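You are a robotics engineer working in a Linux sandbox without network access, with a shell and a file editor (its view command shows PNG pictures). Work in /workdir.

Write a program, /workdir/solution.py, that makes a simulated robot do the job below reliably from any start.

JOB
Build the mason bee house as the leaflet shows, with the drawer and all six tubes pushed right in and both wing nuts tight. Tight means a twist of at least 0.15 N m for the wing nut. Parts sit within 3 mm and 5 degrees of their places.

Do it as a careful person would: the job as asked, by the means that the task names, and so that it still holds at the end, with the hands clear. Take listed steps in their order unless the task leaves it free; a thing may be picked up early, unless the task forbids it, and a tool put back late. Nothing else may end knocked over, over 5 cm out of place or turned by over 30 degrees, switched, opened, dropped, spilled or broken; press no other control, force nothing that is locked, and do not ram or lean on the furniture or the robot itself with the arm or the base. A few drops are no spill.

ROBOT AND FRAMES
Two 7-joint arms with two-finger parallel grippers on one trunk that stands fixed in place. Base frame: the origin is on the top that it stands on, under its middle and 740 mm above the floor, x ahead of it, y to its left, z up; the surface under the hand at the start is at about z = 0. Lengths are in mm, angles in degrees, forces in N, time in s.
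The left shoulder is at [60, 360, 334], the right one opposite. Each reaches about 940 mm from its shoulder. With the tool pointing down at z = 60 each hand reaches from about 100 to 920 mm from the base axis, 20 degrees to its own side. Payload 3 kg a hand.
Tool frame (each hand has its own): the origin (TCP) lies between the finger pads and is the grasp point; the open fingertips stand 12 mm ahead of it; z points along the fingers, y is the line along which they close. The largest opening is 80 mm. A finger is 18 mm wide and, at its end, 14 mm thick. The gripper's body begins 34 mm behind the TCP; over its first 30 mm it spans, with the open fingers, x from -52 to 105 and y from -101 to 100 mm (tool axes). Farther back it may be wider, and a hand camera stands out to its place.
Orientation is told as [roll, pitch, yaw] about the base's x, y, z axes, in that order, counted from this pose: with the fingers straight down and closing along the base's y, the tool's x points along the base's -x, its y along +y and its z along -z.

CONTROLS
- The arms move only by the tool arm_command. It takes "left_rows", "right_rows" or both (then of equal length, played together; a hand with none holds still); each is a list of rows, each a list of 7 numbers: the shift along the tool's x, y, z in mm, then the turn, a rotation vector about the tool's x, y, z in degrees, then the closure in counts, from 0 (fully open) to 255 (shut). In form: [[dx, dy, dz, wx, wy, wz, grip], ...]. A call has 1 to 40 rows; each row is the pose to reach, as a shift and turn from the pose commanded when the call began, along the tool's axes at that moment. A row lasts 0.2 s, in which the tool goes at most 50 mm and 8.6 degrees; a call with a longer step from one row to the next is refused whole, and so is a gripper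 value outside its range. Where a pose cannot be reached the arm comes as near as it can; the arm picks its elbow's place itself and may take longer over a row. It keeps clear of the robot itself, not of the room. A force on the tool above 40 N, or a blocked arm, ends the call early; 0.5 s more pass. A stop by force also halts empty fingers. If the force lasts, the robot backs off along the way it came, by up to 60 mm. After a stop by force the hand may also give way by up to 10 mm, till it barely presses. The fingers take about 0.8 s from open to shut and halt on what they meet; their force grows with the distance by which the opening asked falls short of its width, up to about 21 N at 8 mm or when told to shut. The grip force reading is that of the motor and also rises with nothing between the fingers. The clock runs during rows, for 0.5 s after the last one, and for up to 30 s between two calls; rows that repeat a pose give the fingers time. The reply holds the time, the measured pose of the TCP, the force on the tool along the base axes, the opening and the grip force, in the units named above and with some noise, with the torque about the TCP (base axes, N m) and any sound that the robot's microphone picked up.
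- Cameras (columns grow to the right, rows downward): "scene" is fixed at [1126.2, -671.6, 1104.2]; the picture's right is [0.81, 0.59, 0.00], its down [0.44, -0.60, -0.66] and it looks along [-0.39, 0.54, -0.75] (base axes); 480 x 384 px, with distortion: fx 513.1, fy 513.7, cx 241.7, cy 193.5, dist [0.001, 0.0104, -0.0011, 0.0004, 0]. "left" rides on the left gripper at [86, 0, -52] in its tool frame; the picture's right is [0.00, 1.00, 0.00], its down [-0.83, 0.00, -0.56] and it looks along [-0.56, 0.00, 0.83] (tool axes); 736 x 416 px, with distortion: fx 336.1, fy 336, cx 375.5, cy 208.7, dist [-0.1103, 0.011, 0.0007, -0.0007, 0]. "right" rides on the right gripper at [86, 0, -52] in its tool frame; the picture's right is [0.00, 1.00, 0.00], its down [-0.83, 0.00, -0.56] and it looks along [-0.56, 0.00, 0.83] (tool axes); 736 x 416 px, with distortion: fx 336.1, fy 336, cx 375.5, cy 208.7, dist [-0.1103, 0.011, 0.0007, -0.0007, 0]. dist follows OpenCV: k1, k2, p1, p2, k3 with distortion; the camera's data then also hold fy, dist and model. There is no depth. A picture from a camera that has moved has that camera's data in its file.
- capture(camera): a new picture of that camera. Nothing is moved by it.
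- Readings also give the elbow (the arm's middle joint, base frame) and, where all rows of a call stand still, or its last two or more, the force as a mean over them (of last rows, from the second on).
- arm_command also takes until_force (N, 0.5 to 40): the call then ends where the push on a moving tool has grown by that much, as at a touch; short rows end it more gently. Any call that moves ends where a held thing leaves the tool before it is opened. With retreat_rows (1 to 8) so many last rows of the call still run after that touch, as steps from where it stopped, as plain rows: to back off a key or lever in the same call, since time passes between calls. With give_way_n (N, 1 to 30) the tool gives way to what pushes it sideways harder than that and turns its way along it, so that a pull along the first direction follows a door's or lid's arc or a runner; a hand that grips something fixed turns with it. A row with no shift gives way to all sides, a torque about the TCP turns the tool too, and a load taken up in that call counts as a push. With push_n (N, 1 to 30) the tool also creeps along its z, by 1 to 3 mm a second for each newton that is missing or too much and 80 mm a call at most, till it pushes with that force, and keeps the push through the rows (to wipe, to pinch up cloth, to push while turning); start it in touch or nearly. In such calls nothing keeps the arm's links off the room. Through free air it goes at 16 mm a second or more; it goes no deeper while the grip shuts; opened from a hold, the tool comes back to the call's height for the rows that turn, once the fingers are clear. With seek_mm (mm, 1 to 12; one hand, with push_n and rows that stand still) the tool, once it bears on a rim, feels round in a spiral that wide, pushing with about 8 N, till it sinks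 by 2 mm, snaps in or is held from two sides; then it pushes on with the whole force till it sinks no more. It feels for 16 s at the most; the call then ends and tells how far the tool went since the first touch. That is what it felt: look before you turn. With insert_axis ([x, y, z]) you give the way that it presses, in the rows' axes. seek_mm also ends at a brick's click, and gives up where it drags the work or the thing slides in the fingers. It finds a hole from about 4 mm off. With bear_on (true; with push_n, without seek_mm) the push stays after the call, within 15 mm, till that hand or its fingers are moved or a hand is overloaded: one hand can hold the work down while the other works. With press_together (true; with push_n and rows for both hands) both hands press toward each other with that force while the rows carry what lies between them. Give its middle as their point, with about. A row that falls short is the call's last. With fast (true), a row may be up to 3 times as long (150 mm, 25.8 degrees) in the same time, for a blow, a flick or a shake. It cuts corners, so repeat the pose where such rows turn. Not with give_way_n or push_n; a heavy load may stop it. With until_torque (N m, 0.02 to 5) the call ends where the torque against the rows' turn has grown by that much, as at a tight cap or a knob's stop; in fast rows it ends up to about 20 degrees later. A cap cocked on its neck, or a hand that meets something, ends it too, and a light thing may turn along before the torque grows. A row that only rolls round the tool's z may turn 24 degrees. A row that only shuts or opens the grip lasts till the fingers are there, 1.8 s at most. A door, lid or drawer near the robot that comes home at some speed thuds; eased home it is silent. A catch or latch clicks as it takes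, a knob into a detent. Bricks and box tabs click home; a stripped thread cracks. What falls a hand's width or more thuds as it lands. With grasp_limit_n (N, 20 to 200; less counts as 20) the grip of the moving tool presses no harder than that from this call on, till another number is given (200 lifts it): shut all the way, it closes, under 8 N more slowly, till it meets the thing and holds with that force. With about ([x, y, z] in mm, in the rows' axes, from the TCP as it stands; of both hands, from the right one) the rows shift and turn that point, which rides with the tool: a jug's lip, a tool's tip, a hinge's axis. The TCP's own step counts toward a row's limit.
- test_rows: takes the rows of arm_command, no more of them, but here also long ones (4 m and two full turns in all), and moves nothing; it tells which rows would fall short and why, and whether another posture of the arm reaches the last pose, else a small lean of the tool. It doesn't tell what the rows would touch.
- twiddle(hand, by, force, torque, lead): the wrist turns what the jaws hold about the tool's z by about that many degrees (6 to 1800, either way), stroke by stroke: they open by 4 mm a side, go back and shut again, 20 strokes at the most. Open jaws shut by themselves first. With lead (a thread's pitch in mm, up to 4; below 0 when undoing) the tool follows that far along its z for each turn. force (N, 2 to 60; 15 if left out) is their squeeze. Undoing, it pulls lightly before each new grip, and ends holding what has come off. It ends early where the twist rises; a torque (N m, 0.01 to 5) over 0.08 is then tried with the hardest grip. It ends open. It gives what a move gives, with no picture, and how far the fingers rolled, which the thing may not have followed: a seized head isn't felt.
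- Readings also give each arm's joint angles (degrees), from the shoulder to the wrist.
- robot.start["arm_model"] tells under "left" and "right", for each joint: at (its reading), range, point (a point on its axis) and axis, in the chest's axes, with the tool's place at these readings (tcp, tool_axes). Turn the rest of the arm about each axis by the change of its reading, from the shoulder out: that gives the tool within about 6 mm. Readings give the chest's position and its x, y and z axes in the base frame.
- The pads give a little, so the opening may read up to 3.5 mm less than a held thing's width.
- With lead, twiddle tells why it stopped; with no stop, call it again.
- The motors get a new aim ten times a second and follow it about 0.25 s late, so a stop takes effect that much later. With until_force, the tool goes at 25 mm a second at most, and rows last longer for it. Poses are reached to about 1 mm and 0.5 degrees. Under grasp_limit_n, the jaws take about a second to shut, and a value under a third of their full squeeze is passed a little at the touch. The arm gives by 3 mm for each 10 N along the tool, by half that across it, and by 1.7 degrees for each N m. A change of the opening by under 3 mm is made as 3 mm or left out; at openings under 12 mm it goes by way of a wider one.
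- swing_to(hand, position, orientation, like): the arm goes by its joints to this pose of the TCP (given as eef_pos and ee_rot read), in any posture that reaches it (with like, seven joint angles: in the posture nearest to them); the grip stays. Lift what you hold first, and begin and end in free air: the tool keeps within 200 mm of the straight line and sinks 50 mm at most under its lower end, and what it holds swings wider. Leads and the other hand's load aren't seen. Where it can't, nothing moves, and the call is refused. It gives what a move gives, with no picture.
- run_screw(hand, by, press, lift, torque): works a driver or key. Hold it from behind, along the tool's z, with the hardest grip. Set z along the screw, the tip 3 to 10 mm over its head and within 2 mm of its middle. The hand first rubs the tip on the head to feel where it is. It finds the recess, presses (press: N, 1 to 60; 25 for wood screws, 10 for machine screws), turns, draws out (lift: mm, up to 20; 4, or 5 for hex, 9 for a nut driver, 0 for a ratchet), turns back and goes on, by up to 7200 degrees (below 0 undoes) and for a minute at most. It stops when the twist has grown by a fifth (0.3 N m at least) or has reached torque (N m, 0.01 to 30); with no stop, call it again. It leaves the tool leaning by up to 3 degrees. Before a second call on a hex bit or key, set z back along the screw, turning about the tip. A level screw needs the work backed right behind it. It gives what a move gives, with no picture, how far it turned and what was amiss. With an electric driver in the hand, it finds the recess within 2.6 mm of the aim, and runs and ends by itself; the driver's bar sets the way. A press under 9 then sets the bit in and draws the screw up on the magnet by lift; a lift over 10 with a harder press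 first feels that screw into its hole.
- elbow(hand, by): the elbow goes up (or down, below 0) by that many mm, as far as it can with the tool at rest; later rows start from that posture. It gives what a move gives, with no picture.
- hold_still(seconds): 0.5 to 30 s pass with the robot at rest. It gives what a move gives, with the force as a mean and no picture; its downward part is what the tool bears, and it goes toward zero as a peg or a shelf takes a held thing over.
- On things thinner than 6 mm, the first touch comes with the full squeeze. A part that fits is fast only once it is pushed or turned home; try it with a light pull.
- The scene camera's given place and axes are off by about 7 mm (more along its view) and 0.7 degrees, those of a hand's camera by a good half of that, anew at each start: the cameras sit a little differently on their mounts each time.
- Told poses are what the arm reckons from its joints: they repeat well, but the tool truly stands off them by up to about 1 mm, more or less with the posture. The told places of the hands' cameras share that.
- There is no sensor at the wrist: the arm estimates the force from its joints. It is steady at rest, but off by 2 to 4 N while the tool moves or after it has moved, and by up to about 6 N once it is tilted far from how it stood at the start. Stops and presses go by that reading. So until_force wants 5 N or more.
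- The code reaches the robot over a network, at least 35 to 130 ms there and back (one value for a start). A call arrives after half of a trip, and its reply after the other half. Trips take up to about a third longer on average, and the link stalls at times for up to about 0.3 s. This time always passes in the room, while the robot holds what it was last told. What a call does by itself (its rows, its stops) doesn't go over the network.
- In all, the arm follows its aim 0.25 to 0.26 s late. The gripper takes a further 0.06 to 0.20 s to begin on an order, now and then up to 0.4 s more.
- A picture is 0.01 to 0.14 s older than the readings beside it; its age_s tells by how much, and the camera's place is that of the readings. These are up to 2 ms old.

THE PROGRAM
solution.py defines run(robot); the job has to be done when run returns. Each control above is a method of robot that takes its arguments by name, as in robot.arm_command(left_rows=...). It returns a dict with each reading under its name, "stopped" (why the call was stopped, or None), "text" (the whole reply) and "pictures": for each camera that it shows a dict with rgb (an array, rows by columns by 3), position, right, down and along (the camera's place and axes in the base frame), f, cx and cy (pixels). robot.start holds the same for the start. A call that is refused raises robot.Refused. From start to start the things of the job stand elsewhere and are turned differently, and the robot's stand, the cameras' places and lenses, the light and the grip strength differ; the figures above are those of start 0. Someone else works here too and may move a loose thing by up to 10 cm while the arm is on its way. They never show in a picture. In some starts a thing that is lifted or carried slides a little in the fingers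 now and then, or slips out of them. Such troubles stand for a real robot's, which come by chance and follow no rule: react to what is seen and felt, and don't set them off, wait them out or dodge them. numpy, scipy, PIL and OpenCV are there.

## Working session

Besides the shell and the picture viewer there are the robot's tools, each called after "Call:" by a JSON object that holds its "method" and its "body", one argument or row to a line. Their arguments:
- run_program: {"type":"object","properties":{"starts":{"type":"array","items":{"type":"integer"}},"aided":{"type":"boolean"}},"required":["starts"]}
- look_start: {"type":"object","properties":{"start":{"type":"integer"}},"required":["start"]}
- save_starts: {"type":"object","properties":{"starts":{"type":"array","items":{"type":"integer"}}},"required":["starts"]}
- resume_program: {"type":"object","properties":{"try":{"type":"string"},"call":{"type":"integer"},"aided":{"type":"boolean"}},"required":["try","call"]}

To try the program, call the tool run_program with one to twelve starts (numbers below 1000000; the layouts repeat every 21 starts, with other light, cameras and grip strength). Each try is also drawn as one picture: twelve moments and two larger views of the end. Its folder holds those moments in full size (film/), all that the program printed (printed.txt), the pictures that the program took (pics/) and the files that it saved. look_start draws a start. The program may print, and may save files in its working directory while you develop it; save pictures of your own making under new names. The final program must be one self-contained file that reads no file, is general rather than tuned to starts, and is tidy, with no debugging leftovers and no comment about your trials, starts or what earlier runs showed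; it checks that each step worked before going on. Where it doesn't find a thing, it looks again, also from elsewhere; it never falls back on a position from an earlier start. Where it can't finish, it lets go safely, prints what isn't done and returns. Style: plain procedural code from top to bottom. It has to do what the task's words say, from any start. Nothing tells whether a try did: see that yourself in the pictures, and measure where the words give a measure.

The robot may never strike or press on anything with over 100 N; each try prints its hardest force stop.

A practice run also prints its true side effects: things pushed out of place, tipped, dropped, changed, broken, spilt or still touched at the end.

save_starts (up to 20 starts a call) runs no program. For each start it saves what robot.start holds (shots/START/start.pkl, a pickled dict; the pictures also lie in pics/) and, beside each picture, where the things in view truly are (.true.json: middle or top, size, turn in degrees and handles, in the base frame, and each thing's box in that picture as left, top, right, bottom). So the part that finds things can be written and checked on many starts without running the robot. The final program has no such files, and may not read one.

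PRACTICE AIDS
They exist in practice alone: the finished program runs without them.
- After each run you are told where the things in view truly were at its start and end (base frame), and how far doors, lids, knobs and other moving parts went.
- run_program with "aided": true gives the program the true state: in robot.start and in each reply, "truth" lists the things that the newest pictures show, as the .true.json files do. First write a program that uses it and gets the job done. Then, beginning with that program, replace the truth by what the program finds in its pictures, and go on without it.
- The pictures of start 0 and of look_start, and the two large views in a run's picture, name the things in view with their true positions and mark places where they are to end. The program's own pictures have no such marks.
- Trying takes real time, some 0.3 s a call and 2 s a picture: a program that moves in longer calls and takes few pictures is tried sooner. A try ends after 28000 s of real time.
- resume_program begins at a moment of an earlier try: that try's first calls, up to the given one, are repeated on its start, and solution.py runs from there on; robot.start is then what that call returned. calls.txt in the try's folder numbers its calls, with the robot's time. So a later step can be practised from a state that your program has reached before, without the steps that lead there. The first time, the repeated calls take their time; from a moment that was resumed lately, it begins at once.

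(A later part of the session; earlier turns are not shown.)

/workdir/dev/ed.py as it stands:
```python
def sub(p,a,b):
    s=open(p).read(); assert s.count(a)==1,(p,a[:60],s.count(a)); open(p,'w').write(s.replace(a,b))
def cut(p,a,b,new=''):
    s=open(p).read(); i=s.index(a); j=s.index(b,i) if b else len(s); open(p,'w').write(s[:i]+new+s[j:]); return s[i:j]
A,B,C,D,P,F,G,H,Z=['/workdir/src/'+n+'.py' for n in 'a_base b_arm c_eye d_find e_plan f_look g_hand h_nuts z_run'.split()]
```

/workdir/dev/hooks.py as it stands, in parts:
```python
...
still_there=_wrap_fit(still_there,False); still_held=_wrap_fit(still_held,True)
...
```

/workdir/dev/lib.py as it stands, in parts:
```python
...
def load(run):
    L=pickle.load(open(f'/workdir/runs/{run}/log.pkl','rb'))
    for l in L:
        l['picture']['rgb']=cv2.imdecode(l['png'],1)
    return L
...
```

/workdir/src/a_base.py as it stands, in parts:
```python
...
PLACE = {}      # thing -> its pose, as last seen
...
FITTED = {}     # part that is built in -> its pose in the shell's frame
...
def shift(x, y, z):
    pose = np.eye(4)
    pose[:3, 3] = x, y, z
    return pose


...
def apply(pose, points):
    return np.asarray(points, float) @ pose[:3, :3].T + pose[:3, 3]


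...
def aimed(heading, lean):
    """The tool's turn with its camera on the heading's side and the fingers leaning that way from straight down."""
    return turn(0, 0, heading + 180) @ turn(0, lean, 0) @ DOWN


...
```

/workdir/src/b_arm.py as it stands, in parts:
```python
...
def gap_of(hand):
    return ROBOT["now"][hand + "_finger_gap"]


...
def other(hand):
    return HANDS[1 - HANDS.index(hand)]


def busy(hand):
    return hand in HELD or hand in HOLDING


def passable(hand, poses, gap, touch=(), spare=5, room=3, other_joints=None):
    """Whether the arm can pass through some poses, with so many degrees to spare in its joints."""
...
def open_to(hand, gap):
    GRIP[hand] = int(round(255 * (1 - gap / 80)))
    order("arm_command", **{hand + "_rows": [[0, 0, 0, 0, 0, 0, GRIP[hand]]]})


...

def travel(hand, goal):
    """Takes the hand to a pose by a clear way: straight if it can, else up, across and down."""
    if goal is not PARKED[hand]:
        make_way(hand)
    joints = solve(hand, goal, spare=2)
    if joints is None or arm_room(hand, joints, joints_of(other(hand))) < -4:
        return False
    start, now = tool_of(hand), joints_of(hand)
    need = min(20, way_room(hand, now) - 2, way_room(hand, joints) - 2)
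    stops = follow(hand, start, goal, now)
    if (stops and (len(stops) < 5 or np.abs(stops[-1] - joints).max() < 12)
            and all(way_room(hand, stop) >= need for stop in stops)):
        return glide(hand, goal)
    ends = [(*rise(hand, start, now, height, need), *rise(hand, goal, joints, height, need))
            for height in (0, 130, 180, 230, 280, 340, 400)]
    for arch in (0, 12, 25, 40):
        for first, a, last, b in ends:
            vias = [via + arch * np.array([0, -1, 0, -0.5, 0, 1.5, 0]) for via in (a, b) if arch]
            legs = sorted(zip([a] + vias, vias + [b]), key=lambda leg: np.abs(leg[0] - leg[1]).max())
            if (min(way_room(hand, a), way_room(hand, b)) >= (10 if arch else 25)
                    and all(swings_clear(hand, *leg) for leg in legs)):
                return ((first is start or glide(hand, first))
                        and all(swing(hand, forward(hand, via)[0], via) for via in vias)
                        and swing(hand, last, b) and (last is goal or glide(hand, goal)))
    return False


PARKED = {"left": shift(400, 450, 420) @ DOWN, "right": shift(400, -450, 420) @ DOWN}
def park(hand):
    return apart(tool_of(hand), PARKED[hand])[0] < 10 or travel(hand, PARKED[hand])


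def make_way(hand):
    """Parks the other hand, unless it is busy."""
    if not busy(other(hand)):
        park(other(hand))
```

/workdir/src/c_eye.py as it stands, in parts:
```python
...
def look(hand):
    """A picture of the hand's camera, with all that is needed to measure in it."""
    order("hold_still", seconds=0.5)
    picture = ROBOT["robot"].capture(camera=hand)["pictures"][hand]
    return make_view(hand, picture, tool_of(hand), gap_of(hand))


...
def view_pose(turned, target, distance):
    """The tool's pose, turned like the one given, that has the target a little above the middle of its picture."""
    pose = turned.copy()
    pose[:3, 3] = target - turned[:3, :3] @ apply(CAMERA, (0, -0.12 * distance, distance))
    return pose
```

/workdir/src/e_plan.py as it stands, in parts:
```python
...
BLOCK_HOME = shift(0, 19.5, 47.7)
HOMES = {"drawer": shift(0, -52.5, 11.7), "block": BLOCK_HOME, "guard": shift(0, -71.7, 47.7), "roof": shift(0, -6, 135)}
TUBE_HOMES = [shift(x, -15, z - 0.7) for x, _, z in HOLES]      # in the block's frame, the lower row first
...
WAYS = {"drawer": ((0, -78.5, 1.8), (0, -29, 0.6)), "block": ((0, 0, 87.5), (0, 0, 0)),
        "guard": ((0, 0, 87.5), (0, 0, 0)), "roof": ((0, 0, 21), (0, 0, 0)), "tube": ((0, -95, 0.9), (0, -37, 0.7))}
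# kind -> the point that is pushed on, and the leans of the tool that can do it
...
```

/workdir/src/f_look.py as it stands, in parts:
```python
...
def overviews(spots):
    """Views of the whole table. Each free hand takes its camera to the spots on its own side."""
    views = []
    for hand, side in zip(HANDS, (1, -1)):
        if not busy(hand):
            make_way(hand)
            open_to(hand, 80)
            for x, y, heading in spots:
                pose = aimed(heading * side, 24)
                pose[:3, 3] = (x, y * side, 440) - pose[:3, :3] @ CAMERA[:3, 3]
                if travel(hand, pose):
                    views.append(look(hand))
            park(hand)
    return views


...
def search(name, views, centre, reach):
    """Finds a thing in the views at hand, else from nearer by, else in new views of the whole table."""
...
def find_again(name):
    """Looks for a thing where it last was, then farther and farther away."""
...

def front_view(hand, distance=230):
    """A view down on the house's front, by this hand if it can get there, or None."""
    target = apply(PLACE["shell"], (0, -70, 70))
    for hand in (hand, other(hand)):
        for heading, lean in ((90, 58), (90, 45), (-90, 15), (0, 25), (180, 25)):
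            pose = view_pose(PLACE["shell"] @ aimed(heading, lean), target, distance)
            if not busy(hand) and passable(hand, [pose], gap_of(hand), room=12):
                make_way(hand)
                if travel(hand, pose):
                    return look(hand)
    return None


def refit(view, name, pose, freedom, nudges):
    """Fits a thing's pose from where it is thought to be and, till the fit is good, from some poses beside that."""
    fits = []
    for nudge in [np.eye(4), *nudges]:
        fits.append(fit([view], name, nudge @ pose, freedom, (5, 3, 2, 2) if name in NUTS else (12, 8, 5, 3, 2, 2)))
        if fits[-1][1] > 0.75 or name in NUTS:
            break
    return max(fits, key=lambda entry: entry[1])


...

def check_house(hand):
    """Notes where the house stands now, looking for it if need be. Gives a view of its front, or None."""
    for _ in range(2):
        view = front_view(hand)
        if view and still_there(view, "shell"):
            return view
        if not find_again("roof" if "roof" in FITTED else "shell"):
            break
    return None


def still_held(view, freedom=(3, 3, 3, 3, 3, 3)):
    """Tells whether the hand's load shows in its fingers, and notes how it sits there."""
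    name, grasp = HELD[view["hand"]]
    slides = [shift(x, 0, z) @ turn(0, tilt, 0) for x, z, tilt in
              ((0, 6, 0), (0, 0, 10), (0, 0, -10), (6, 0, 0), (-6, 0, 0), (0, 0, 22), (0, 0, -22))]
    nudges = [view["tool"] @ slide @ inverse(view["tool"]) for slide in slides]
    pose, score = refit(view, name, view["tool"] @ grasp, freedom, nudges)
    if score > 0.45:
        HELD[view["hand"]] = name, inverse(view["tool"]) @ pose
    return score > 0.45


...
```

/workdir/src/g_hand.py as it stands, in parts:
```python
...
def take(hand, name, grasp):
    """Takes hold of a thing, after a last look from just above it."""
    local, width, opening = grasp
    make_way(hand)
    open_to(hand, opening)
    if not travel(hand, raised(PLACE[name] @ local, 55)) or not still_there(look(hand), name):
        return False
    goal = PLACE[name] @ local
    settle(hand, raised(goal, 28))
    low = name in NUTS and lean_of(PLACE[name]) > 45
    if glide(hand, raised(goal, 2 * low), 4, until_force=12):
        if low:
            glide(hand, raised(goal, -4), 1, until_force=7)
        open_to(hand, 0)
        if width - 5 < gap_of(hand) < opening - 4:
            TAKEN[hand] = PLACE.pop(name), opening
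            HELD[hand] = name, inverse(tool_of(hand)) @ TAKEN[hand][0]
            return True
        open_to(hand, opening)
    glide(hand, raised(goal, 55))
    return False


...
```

```bash
cd /workdir && grep -n "MARK\|plan_place\|STOP\|False\|DROP\|LOST\|push_in\|short_of" runs/038_start46/full.txt | cut -c1-150 | head -n 30; grep -n "^c3[6-9]" runs/038_start46/moves.txt | cut -c1-330 | head -n 24; sed -n 1,30p runs/038_start46/printed.txt | cut -c1-200
```

```text
3:MARK survey call=43 t=89.1
15:push_in(left,drawer) = 1.0 c94
16:MARK drawer call=94 t=156.7
17:plan_place shell (520.4,68.5,-0.4|-0.1 -0.5 96.4) -> (519.3,59.3,0.0|0.0 0.0 15.0) left lift 7 2s
31:short_of_home(block) = 0.8 c159
32:MARK block call=159 t=244.6
44:push_in(right,tube 1) = -0.8 c205
45:MARK tube 1 call=205 t=300.4
57:push_in(right,tube 2) = -0.8 c251
58:MARK tube 2 call=251 t=355.7
70:push_in(right,tube 3) = -0.8 c301
71:MARK tube 3 call=301 t=423.0
85:  v53 shell LOST(0.0,0.0,0.0|0.0 0.0 0.0) 0.19
88:  STOP c362 right [492.2, -66.6, 95.1] F[-1.1, -1.6, 4.4]  the arm was blocked (hand on some
91:  STOP c365 right [494.0, -65.2, 98.8] F[0.8, -2.3, 3.4]  the arm was blocked (hand on some
92:  STOP c366 right [495.9, -63.6, 102.2] F[0.3, -1.0, 3.5]  the arm was blocked (hand on some
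95:  STOP c370 right [495.8, -73.9, 102.1] F[-1.0, -0.8, 3.8]  the arm was blocked (hand on some
98:  STOP c373 right [498.0, -72.0, 105.4] F[0.3, -1.9, 3.1]  the arm was blocked (hand on some
99:  STOP c374 right [500.8, -70.4, 106.8] F[-0.4, -1.9, 3.5]  the arm was blocked (hand on some
100:  STOP c375 right [500.3, -75.0, 107.3] F[-1.5, -2.7, 2.5]  the arm was blocked; the commande
103:  STOP c378 right [501.4, -75.2, 107.8] F[-1.5, -2.7, 2.9]  the arm was blocked (hand on some
106:  STOP c381 right [502.2, -74.9, 107.8] F[-1.1, -2.1, 3.4]  the arm was blocked (hand on some
107:  STOP c382 right [504.0, -75.0, 108.0] F[-0.2, -2.1, 4.0]  the arm was blocked (hand on some
108:  STOP c383 right [503.4, -77.6, 108.7] F[0.4, -2.2, 4.0]  the arm was blocked; the commande
111:  STOP c386 right [503.9, -77.0, 109.1] F[-0.9, -1.0, 3.0]  the arm was blocked (hand on some
114:  STOP c389 right [504.9, -77.0, 109.4] F[-1.6, 0.0, 3.5]  the arm was blocked (hand on some
115:  STOP c390 right [506.8, -77.2, 110.0] F[-0.7, -2.1, 4.1]  the arm was blocked (hand on some
116:  STOP c391 right [506.5, -83.3, 110.1] F[-1.0, -1.4, 2.8]  the arm was blocked; the commande
119:  STOP c394 right [507.5, -83.5, 110.4] F[0.6, -1.9, 3.8]  the arm was blocked (hand on some
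122:  STOP c397 right [509.2, -83.3, 110.4] F[-1.9, -1.2, 3.4]  the arm was blocked (hand on some
20:c36 arm_c r True [498.0, -102.4, 133.2] [0.0, -0.4, -0.2] q[32, 12, -2, 136, 0, 31, 31] F[1.0, -0.2, 1.0] g80.0  []
21:c39 arm_c r True [498.1, -102.4, 180.3] [0.0, -0.3, -0.3] q[32, 6, -2, 136, 0, 38, 31] F[1.3, -1.4, -0.9] g80.0  []
189:c362 arm_c r False [492.2, -66.6, 95.1] [178.9, 78.3, 93.0] q[-5, 46, 14, 124, 91, 91, 10] F[-1.1, -1.6, 4.4] g11.4  ['the right wrist leant on something, up to 17 N', 'stopped in row 2 (right hand): the arm was blocked (hand on something outside); the commanded pose is now the measured one']
190:c365 arm_c r False [494.0, -65.2, 98.8] [175.8, 77.3, 89.6] q[-5, 47, 15, 123, 91, 92, 10] F[0.8, -2.3, 3.4] g11.4  ['the right wrist leant on something, up to 41 N', 'hardest press of base, trunk or arm so far: 39 N', 'stopped in row 2 (right hand): the arm was blocked (hand on something outside); the commanded pose is now 
191:c366 arm_c r False [495.9, -63.6, 102.2] [173.3, 76.4, 86.6] q[-6, 47, 15, 123, 92, 92, 9] F[0.3, -1.0, 3.5] g11.4  ['the right wrist leant on something, up to 43 N', 'hardest press of base, trunk or arm so far: 42 N', 'stopped in row 4 (right hand): the arm was blocked (hand on something outside); the commanded pose is now 
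192:c367 arm_c r True [496.3, -75.5, 101.6] [173.3, 76.4, 86.6] q[-6, 47, 14, 124, 91, 93, 9] F[0.4, -2.1, 3.7] g11.4  ['the right wrist leant on something, up to 9 N', 'hardest press of base, trunk or arm so far: 42 N']
193:c370 arm_c r False [495.8, -73.9, 102.1] [173.0, 75.8, 85.9] q[-6, 47, 15, 124, 91, 93, 9] F[-1.0, -0.8, 3.8] g11.4  ['the right wrist leant on something, up to 16 N', 'hardest press of base, trunk or arm so far: 42 N', 'stopped in row 2 (right hand): the arm was blocked (hand on something outside); the commanded pose is now
194:c373 arm_c r False [498.0, -72.0, 105.4] [171.8, 74.8, 84.3] q[-7, 47, 15, 123, 92, 94, 8] F[0.3, -1.9, 3.1] g11.4  ['the right wrist leant on something, up to 39 N', 'hardest press of base, trunk or arm so far: 42 N', 'stopped in row 3 (right hand): the arm was blocked (hand on something outside); the commanded pose is now 
195:c374 arm_c r False [500.8, -70.4, 106.8] [168.4, 74.1, 80.2] q[-7, 47, 15, 123, 92, 94, 7] F[-0.4, -1.9, 3.5] g11.4  ['the right wrist leant on something, up to 44 N', 'hardest press of base, trunk or arm so far: 42 N', 'stopped in row 6 (right hand): the arm was blocked (hand on something outside); the commanded pose is now
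196:c375 arm_c r False [500.3, -75.0, 107.3] [168.0, 74.1, 79.8] q[-7, 47, 15, 123, 92, 94, 7] F[-1.5, -2.7, 2.5] g11.4  ['the right wrist leant on something, up to 24 N', 'hardest press of base, trunk or arm so far: 42 N', 'stopped in row 4 (right hand): the arm was blocked; the commanded pose is now the measured one']
197:c378 arm_c r False [501.4, -75.2, 107.8] [168.7, 74.0, 80.4] q[-7, 47, 15, 123, 92, 94, 7] F[-1.5, -2.7, 2.9] g11.4  ['the right wrist leant on something, up to 34 N', 'hardest press of base, trunk or arm so far: 42 N', 'stopped in row 2 (right hand): the arm was blocked (hand on something outside); the commanded pose is now
198:c381 arm_c r False [502.2, -74.9, 107.8] [167.7, 73.9, 79.2] q[-7, 47, 15, 123, 92, 94, 7] F[-1.1, -2.1, 3.4] g11.4  ['the right wrist leant on something, up to 35 N', 'hardest press of base, trunk or arm so far: 42 N', 'stopped in row 2 (right hand): the arm was blocked (hand on something outside); the commanded pose is now
199:c382 arm_c r False [504.0, -75.0, 108.0] [167.1, 73.8, 78.2] q[-8, 47, 15, 123, 92, 94, 7] F[-0.2, -2.1, 4.0] g11.4  ['the right wrist leant on something, up to 44 N', 'hardest press of base, trunk or arm so far: 42 N', 'stopped in row 5 (right hand): the arm was blocked (hand on something outside); the commanded pose is now
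200:c383 arm_c r False [503.4, -77.6, 108.7] [167.0, 73.7, 78.1] q[-8, 47, 15, 123, 92, 95, 7] F[0.4, -2.2, 4.0] g11.4  ['the right wrist leant on something, up to 19 N', 'hardest press of base, trunk or arm so far: 42 N', 'stopped in row 3 (right hand): the arm was blocked; the commanded pose is now the measured one']
201:c386 arm_c r False [503.9, -77.0, 109.1] [166.1, 73.5, 77.1] q[-8, 47, 15, 123, 92, 95, 6] F[-0.9, -1.0, 3.0] g11.4  ['the right wrist leant on something, up to 39 N', 'hardest press of base, trunk or arm so far: 42 N', 'stopped in row 2 (right hand): the arm was blocked (hand on something outside); the commanded pose is now
202:c389 arm_c r False [504.9, -77.0, 109.4] [165.8, 73.4, 76.5] q[-8, 47, 15, 123, 92, 95, 6] F[-1.6, 0.0, 3.5] g11.4  ['the right wrist leant on something, up to 38 N', 'hardest press of base, trunk or arm so far: 42 N', 'stopped in row 2 (right hand): the arm was blocked (hand on something outside); the commanded pose is now 
203:c390 arm_c r False [506.8, -77.2, 110.0] [165.1, 73.2, 75.4] q[-8, 47, 15, 123, 93, 95, 6] F[-0.7, -2.1, 4.1] g11.4  ['the right wrist leant on something, up to 37 N', 'hardest press of base, trunk or arm so far: 42 N', 'stopped in row 5 (right hand): the arm was blocked (hand on something outside); the commanded pose is now
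204:c391 arm_c r False [506.5, -83.3, 110.1] [165.1, 73.2, 75.4] q[-8, 47, 15, 124, 92, 95, 6] F[-1.0, -1.4, 2.8] g11.4  ['the right wrist leant on something, up to 13 N', 'hardest press of base, trunk or arm so far: 42 N', 'stopped in row 4 (right hand): the arm was blocked; the commanded pose is now the measured one']
205:c394 arm_c r False [507.5, -83.5, 110.4] [165.3, 73.1, 75.4] q[-8, 47, 15, 123, 92, 95, 6] F[0.6, -1.9, 3.8] g11.4  ['the right wrist leant on something, up to 34 N', 'hardest press of base, trunk or arm so far: 42 N', 'stopped in row 2 (right hand): the arm was blocked (hand on something outside); the commanded pose is now 
206:c397 arm_c r False [509.2, -83.3, 110.4] [164.9, 73.1, 74.6] q[-9, 47, 15, 123, 92, 95, 6] F[-1.9, -1.2, 3.4] g11.4  ['the right wrist leant on something, up to 39 N', 'hardest press of base, trunk or arm so far: 42 N', 'stopped in row 3 (right hand): the arm was blocked (hand on something outside); the commanded pose is now
207:c398 arm_c r False [509.8, -82.0, 111.0] [165.1, 72.9, 74.5] q[-9, 47, 15, 123, 93, 95, 6] F[-0.4, -1.3, 3.9] g11.4  ['the right wrist leant on something, up to 38 N', 'hardest press of base, trunk or arm so far: 42 N', 'stopped in row 5 (right hand): the arm was blocked (hand on something outside); the commanded pose is now
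208:c399 arm_c r False [509.4, -85.2, 111.1] [165.0, 72.9, 74.4] q[-9, 47, 15, 124, 92, 95, 6] F[-1.0, -1.2, 2.9] g11.4  ['the right wrist leant on something, up to 12 N', 'hardest press of base, trunk or arm so far: 42 N', 'stopped in row 3 (right hand): the arm was blocked; the commanded pose is now the measured one']
Not done: tube 4, tube 5, tube 6, guard, roof, nut 1, nut 2 cpu 159
```

View /workdir/runs/038_start46/film.png

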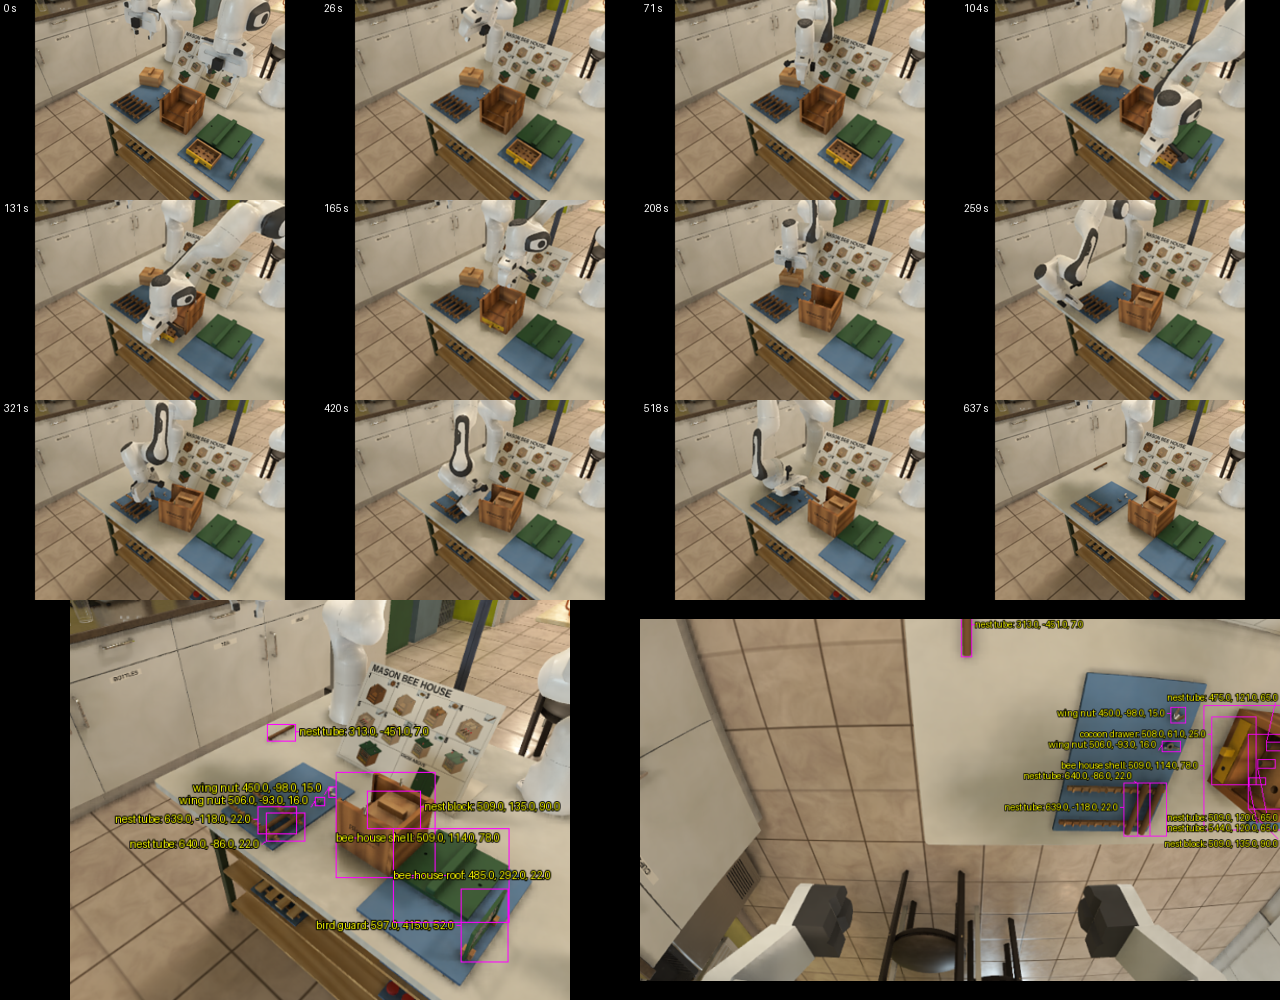

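```bash
cd /workdir && sed -n 71,90p runs/038_start46/full.txt | cut -c1-150; awk '{n=substr($1,2)+0} n>=302 && n<=362' runs/038_start46/moves.txt | cut -c1-260
```

```text
MARK tube 3 call=301 t=423.0
  v46 tube 4 (0.0,0.4,-0.4|-0.1 0.0 0.0) 0.78
  v47 held tube 4 (-0.1,-0.4,-0.3|0.6 -0.0 0.1) 1.00
  v48 held tube 4 (0.5,-4.8,-20.9|-15.3 -0.1 -0.6) 0.89
  v48 shell (0.9,0.3,0.4|0.3 -0.6 -0.2) 0.77
  v49 held tube 4 (-0.6,2.4,-17.6|-17.5 0.0 0.6) 0.93
  v49 shell (-0.4,9.6,-0.1|-0.0 0.0 -2.9) 0.76
  v50 held tube 4 (-0.4,-1.4,-16.6|-14.6 0.1 0.4) 0.85
  v50 shell (0.6,15.0,0.5|-0.2 0.0 -4.0) 0.74
  v51 held tube 4 (0.2,0.2,-1.9|-1.4 0.0 -0.3) 0.80
  v51 shell (-0.2,-0.2,0.0|-0.0 0.1 0.1) 0.78
  v52 held tube 4 (-0.2,-8.6,-15.2|-19.3 0.3 0.3) 0.86
  v52 shell (-0.9,9.3,-0.0|0.1 -0.0 -2.6) 0.78
  v53 held tube 4 (-0.9,-7.8,-16.6|-18.1 0.7 1.0) 0.74
  v53 shell LOST(0.0,0.0,0.0|0.0 0.0 0.0) 0.19
  v54 held tube 4 (0.0,-4.1,0.6|-1.1 0.0 0.1) 0.79
  v54 shell (0.9,5.7,1.5|-0.8 0.2 -3.8) 0.46
  STOP c362 right [492.2, -66.6, 95.1] F[-1.1, -1.6, 4.4]  the arm was blocked (hand on some
  v55 held tube 4 (-0.1,-2.4,0.4|-0.1 0.0 -0.2) 0.83
  v55 shell (-3.0,15.0,-1.5|0.5 0.0 -1.9) 0.75
c302 arm_c r True [571.4, -23.1, 62.0] [-1.3, 58.6, -76.4] q[8, 42, 15, 110, 70, 53, 38] F[-1.0, -2.1, 1.6] g19.0  []
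c303 arm_c r True [693.1, -158.5, 79.6] [0.2, 33.0, 0.1] q[14, 63, 1, 54, 8, 94, 14] F[0.9, -1.9, 0.1] g19.0  []
c306 arm_c r True [692.4, -159.2, 52.4] [-0.3, 32.8, 0.3] q[15, 66, 1, 54, 7, 93, 13] F[1.7, -1.4, -0.1] g19.0  []
c308 arm_c r True [692.5, -158.7, 52.8] [0.2, 33.1, 0.0] q[14, 66, 1, 53, 8, 93, 13] F[0.8, -1.7, -0.1] g19.0  []
c310 arm_c r True [692.6, -158.6, 52.8] [-0.3, 32.8, -0.2] q[15, 66, 1, 54, 7, 92, 14] F[2.0, -3.0, 0.1] g19.0  []
c312 arm_c r True [692.6, -158.9, 24.2] [0.1, 32.5, 0.0] q[15, 68, 1, 53, 7, 90, 13] F[1.9, -2.9, 0.4] g19.0  []
c313 arm_c r True [692.6, -158.9, 24.3] [0.1, 32.5, 0.0] q[15, 68, 1, 53, 7, 90, 13] F[1.9, -3.0, 0.4] g11.6  []
c314 arm_c r True [692.9, -159.0, 54.5] [0.1, 32.5, 0.0] q[14, 65, 1, 55, 7, 92, 13] F[2.0, -1.2, 0.9] g11.6  []
c317 arm_c r True [693.5, -159.4, 180.1] [0.1, 32.5, 0.0] q[14, 55, 1, 54, 7, 102, 15] F[1.7, -0.8, 0.6] g11.4  []
c318 swing r True [527.0, -108.1, 180.1] [-0.4, 32.5, -75.9] q[22, 11, 0, 131, 48, 46, 60] F[-0.2, -0.4, 1.3] g11.4 [22, 11, 0, 131, 48, 46, 60] []
c319 arm_c r True [528.6, -109.0, 98.0] [-0.5, 32.6, -75.9] q[21, 22, 2, 129, 56, 40, 51] F[0.5, -2.9, 1.9] g11.4  []
c322 arm_c r True [525.5, -97.4, 102.6] [0.0, 47.9, -74.9] q[14, 24, 5, 127, 67, 51, 38] F[-0.3, -4.8, 2.3] g11.4  []
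c324 arm_c r True [524.0, -97.6, 102.5] [-0.2, 48.3, -75.4] q[13, 24, 5, 127, 68, 51, 38] F[0.9, -3.4, 2.2] g11.4  []
c326 arm_c r True [524.5, -97.3, 102.8] [0.6, 48.1, -74.4] q[13, 24, 5, 127, 67, 51, 38] F[-0.9, -5.4, 1.7] g11.4  []
c330 arm_c r True [514.9, -95.2, 99.9] [0.4, 65.4, -78.8] q[6, 29, 8, 127, 79, 64, 27] F[1.6, -2.0, 0.5] g11.4  []
c332 arm_c r True [515.1, -94.9, 100.5] [0.1, 65.8, -78.8] q[6, 29, 7, 127, 79, 64, 27] F[-0.6, -3.4, 2.8] g11.4  []
c334 arm_c r True [515.0, -94.8, 100.6] [0.0, 65.8, -78.7] q[6, 29, 7, 127, 79, 64, 27] F[-0.6, -3.9, 2.9] g11.4  []
c336 arm_c r True [513.1, -83.4, 101.0] [0.4, 65.5, -78.2] q[7, 29, 8, 127, 80, 63, 27] F[-0.2, -4.7, 3.2] g11.4  []
c339 arm_c r True [514.6, -94.6, 100.0] [0.3, 65.5, -78.2] q[6, 29, 8, 127, 79, 64, 27] F[-0.8, -1.7, 3.4] g11.4  []
c342 arm_c r True [502.8, -83.1, 101.4] [-1.9, 81.4, -84.2] q[1, 34, 10, 127, 86, 76, 20] F[-1.2, -3.9, 2.6] g11.4  []
c344 arm_c r True [502.3, -83.2, 101.2] [0.7, 81.6, -82.0] q[0, 34, 10, 128, 87, 76, 19] F[-0.8, -3.5, 2.0] g11.4  []
c346 arm_c r True [502.3, -83.3, 101.5] [-1.9, 81.3, -84.6] q[0, 34, 10, 128, 87, 76, 20] F[0.4, -2.1, 4.0] g11.4  []
c350 arm_c r True [492.4, -67.5, 95.3] [-178.9, 78.8, 95.2] q[-5, 46, 14, 124, 91, 91, 11] F[-1.9, -4.6, 3.5] g11.4  []
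c352 arm_c r True [492.3, -67.6, 94.3] [179.4, 79.1, 94.0] q[-5, 46, 14, 124, 91, 91, 11] F[0.5, -3.4, 3.7] g11.4  []
c354 arm_c r True [492.0, -67.6, 95.2] [-178.8, 79.4, 95.5] q[-5, 46, 14, 124, 91, 90, 11] F[0.8, -2.6, 3.1] g11.4  []
c356 arm_c r True [491.1, -58.7, 94.6] [-178.8, 79.5, 95.6] q[-4, 46, 14, 124, 92, 90, 11] F[-0.2, -8.2, 4.3] g11.4  []
c359 arm_c r True [492.0, -67.9, 94.7] [-178.9, 79.4, 95.4] q[-5, 46, 14, 124, 91, 90, 11] F[0.8, -2.3, 3.5] g11.4  []
c362 arm_c r False [492.2, -66.6, 95.1] [178.9, 78.3, 93.0] q[-5, 46, 14, 124, 91, 91, 10] F[-1.1, -1.6, 4.4] g11.4  ['the right wrist leant on something, up to 17 N', 'stopped in row 2 (right hand): the arm was blocked (hand on something outside); the command
```

```bash
cd /workdir && for s in 31 44 46 47; do stat -c '%w | %y %n' runs/038_start$s runs/038_start$s/full.txt runs/038_start$s/film.png; done; ls runs/038_start47; nproc; free -m
```

```text
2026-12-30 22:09:09.964878624 +0000 | 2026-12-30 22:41:34.464971583 +0000 runs/038_start31
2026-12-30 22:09:11.288878687 +0000 | 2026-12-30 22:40:47.548969340 +0000 runs/038_start31/full.txt
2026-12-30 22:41:34.216971571 +0000 | 1970-01-01 00:00:00.000000000 +0000 runs/038_start31/film.png
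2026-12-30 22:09:09.964878624 +0000 | 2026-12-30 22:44:14.924979254 +0000 runs/038_start44
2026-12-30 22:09:11.296878687 +0000 | 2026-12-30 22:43:25.996976915 +0000 runs/038_start44/full.txt
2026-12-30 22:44:14.832979250 +0000 | 1970-01-01 00:00:00.000000000 +0000 runs/038_start44/film.png
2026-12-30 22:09:10.524878651 +0000 | 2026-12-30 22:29:10.560936020 +0000 runs/038_start46
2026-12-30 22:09:11.608878702 +0000 | 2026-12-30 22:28:35.508934344 +0000 runs/038_start46/full.txt
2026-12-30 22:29:10.424936013 +0000 | 1970-01-01 00:00:00.000000000 +0000 runs/038_start46/film.png
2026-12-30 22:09:10.196878635 +0000 | 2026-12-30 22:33:57.900949756 +0000 runs/038_start47
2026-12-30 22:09:11.300878688 +0000 | 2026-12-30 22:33:17.772947838 +0000 runs/038_start47/full.txt
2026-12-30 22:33:57.825618820 +0000 | 1970-01-01 00:00:00.000000000 +0000 runs/038_start47/film.png
calls.txt
film
film.png
full.txt
log.pkl
moves.txt
pics
printed.txt
solution.py
states.pkl
2
               total        used        free      shared  buff/cache   available
Mem:            3984         308        3736          13         127        3676
Swap:              0           0           0
```

```bash
cd /workdir && cp -r src /tmp/src_bak4 && cat > /tmp/e1.py <<'EOF'
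exec(open('/workdir/dev/ed.py').read())
# redundant make_way
sub(F,"""            make_way(hand)
            open_to(hand, 80)
            for x, y""","""            open_to(hand, 80)
            for x, y""")
sub(F,"""        make_way(hand)
        open_to(hand, 80)
        for farther""","""        open_to(hand, 80)
        for farther""")
cut(F,"def front_view(","def refit(",'''def front_view(hand, distance=230):
    """A view down on the house's front, by this hand if it can get there, or None."""
    target = apply(PLACE["shell"], (0, -70, 70))
    for turns in (((90, 58), (90, 45)), ((-90, 15), (0, 25), (180, 25))):
        for viewer in (hand, other(hand)):
            for heading, lean in turns:
                pose = view_pose(PLACE["shell"] @ aimed(heading, lean), target, distance)
                if not busy(viewer) and passable(viewer, [pose], gap_of(viewer), room=12) and travel(viewer, pose):
                    return look(viewer)
    return None


''')
cut(F,"def check_house(","def still_held(",'''def check_house(hand):
    """Notes where the house stands now, looking for it if need be. Gives a view of its front, or None."""
    top = "roof" if "roof" in FITTED else "shell"
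    for _ in range(2):
        view = front_view(hand)
        if view and still_there(view, top):
            return view
        if not find_again(top):
            break
    return None


''')
sub(G,"""    make_way(hand)
    open_to(hand, opening)
    if not travel""","""    open_to(hand, opening)
    if not travel""")
sub(P,'"roof": shift(0, -6, 135)}','"roof": shift(0, -6, 136)}')
sub(P,'"roof": ((0, 0, 21), (0, 0, 0))','"roof": ((0, 0, 20), (0, 0, -1))')
sub(B,'''def travel(hand, goal):
    """Takes the hand to a pose by a clear way: straight if it can, else up, across and down."""
    if goal is not PARKED[hand]:
        make_way(hand)
''','''def travel(hand, goal):
    """Takes the hand to a pose by a clear way: straight if it can, else up, across and down. An idle hand makes way."""
    if goal is not PARKED[hand] and not busy(other(hand)):
        park(other(hand))
''')
cut(B,'\n\ndef make_way(',None,'')
EOF
python3 /tmp/e1.py; tail -n 8 src/b_arm.py; grep -n "make_way" src/*.py; awk '{n=substr($1,2)+0} n>=432 && n<=447' runs/038_start31/moves.txt | cut -c1-300; sed -n 108,113p runs/038_start31/full.txt
```

```text
    return False


PARKED = {"left": shift(400, 450, 420) @ DOWN, "right": shift(400, -450, 420) @ DOWN}


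def park(hand):
    return apart(tool_of(hand), PARKED[hand])[0] < 10 or travel(hand, PARKED[hand])
c433 arm_c r True [572.6, -195.1, 53.8] [0.0, 32.8, -179.6] q[44, 34, -20, 142, 10, -24, -161] F[-1.2, 0.3, 0.5] g19.1  []
c435 arm_c r True [572.5, -195.6, 52.9] [0.0, 32.8, 179.8] q[44, 35, -20, 142, 11, -24, -161] F[-1.0, 0.2, 0.3] g19.1  []
c437 arm_c r True [572.4, -194.9, 54.0] [-0.3, 33.3, -179.8] q[44, 35, -20, 142, 10, -25, -161] F[-0.8, -0.7, -1.1] g19.1  []
c439 arm_c r True [572.6, -195.7, 25.2] [0.4, 32.9, -179.8] q[43, 40, -19, 140, 10, -27, -159] F[-1.5, 0.2, 0.3] g19.1  []
c440 arm_c r True [572.6, -195.8, 25.3] [0.4, 32.9, -179.8] q[43, 40, -19, 140, 10, -27, -159] F[-1.5, 0.2, 0.6] g11.5  []
c441 arm_c r True [572.3, -195.3, 55.0] [0.4, 32.9, -179.8] q[45, 34, -22, 142, 11, -24, -160] F[-2.7, 0.4, -1.9] g11.5  []
c444 arm_c r True [572.5, -195.6, 280.3] [0.4, 32.8, -179.8] q[127, 20, -104, 146, 26, 10, -177] F[-0.5, -0.6, -2.3] g11.5  []
c445 swing r None [572.5, -195.6, 280.3] [0.4, 32.8, -179.8] q[127, 20, -104, 146, 26, 10, -177] F[-0.5, -0.6, -2.3] g11.5 [15, 2, -3, 126, 41, 59, 65] it found no way there; nothing moved
c446 arm_c r True [569.1, -205.0, 223.0] [-16.5, 12.3, 128.7] q[106, 22, -85, 141, 40, 22, -140] F[-2.0, 1.4, 0.9] g11.5  []
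c447 arm_c r True [559.8, -202.5, 189.1] [-8.2, -8.1, 80.2] q[97, 30, -79, 136, 55, 40, -101] F[-1.7, 0.1, 0.4] g11.5  []
MARK tube 5 call=426 t=657.3
  v65 tube 6 (-0.4,-0.4,-0.0|-0.0 0.0 0.1) 0.78
  v66 held tube 6 (0.1,0.9,-1.8|-0.4 0.0 0.4) 0.97
  STOP c445 right [572.5, -195.6, 280.3] F[-0.5, -0.6, -2.3] None
  v67 held tube 6 (0.2,-0.3,0.2|1.1 0.0 -0.2) 0.97
  v67 shell (-0.7,0.3,-0.2|0.2 0.1 0.1) 0.78
```

```bash
cd /workdir && python3 - <<'EOF'
import re,glob,collections
for f in sorted(glob.glob('runs/03[2-8]*/moves.txt')):
    q=[(l.split()[0],eval(re.search(r'q(\[.*?\])',l).group(1)),re.search(r'(\[.*?\] \[.*?\])',l).group(1)) for l in open(f)]
    low=[(c,j[5]) for c,j,p in q if j[5]<14]
    print(f,len(q),low[:14])
EOF
python3 - <<'EOF'
import pickle
st=pickle.load(open('/workdir/shots/0/start.pkl','rb')); print(st['arm_model']['left']['range'])
EOF
cat dev/o_plan.py
```

```text
runs/037_start31/moves.txt 16 []
runs/038_start31/moves.txt 443 [('c429', -7), ('c430', -22), ('c433', -24), ('c435', -24), ('c437', -25), ('c439', -27), ('c440', -27), ('c441', -24), ('c444', 10), ('c445', 10), ('c543', 12), ('c544', 12)]
runs/038_start44/moves.txt 486 [('c568', 11), ('c569', 11), ('c570', 11), ('c571', 12), ('c572', 12), ('c573', 11), ('c574', 11), ('c588', 11), ('c591', 5), ('c593', 4), ('c595', 4), ('c597', -1), ('c598', -1), ('c599', -1)]
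runs/038_start46/moves.txt 233 [('c254', -14), ('c255', -21), ('c258', -24), ('c260', -24), ('c262', -24), ('c264', -26), ('c265', -26), ('c266', -23), ('c269', -7)]
runs/038_start47/moves.txt 361 [('c84', 13), ('c91', 13), ('c95', 13), ('c159', 11), ('c161', 11), ('c163', 11), ('c165', 5), ('c166', 4), ('c167', 12), ('c219', 12), ('c221', 12), ('c223', 12), ('c227', 12), ('c229', 11)]
[[-164.0, 164.0], [-99.0, 99.0], [-164.0, 164.0], [6.0, 174.0], [-164.0, 164.0], [-33.0, 179.0], [-209.0, 119.0]]
exec(open('/workdir/dev/lib.py').read())
def nuts_of(s):
    return {n:PLACE.pop(n) for n in NUTS if n in PLACE}
for s in map(int,sys.argv[1:]):
    setup(s); S=PLACE['shell']; PLACE['stand']=PLACE['guard']
    out=f"{s} ({S[0,3]:.0f},{S[1,3]:.0f},{yaw_of(S):.0f})"
    def go(name,need):
        global out
        t=time.time()
        if need(6): return
        p=plan_place(name,need)
        out+=f" | {name} {need.__name__[:4]} "+(f"({p[0][0,3]:.0f},{p[0][1,3]:.0f},{yaw_of(p[0]):.0f}) {p[1][0]} {p[3]}" if p else 'NONE')+' %.0fs'%(time.time()-t)
        if p: put(name,p[0])
    go('drawer',lambda spare:any(takings('drawer',GRASPS['drawer'])))
    go('shell',drawer_goes_in)
    FITTED['drawer']=HOMES['drawer']; put('shell',PLACE['shell'])
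    go('shell',rest_goes_in)
    FITTED.update(HOMES); del FITTED['roof']; FITTED.update({n:BLOCK_HOME@h for n,h in zip(TUBES,TUBE_HOMES)}); put('shell',PLACE['shell'])
    pickle.dump((PLACE,FITTED),open(f'/tmp/end{s}.pkl','wb'))
    print(out,flush=True)
```

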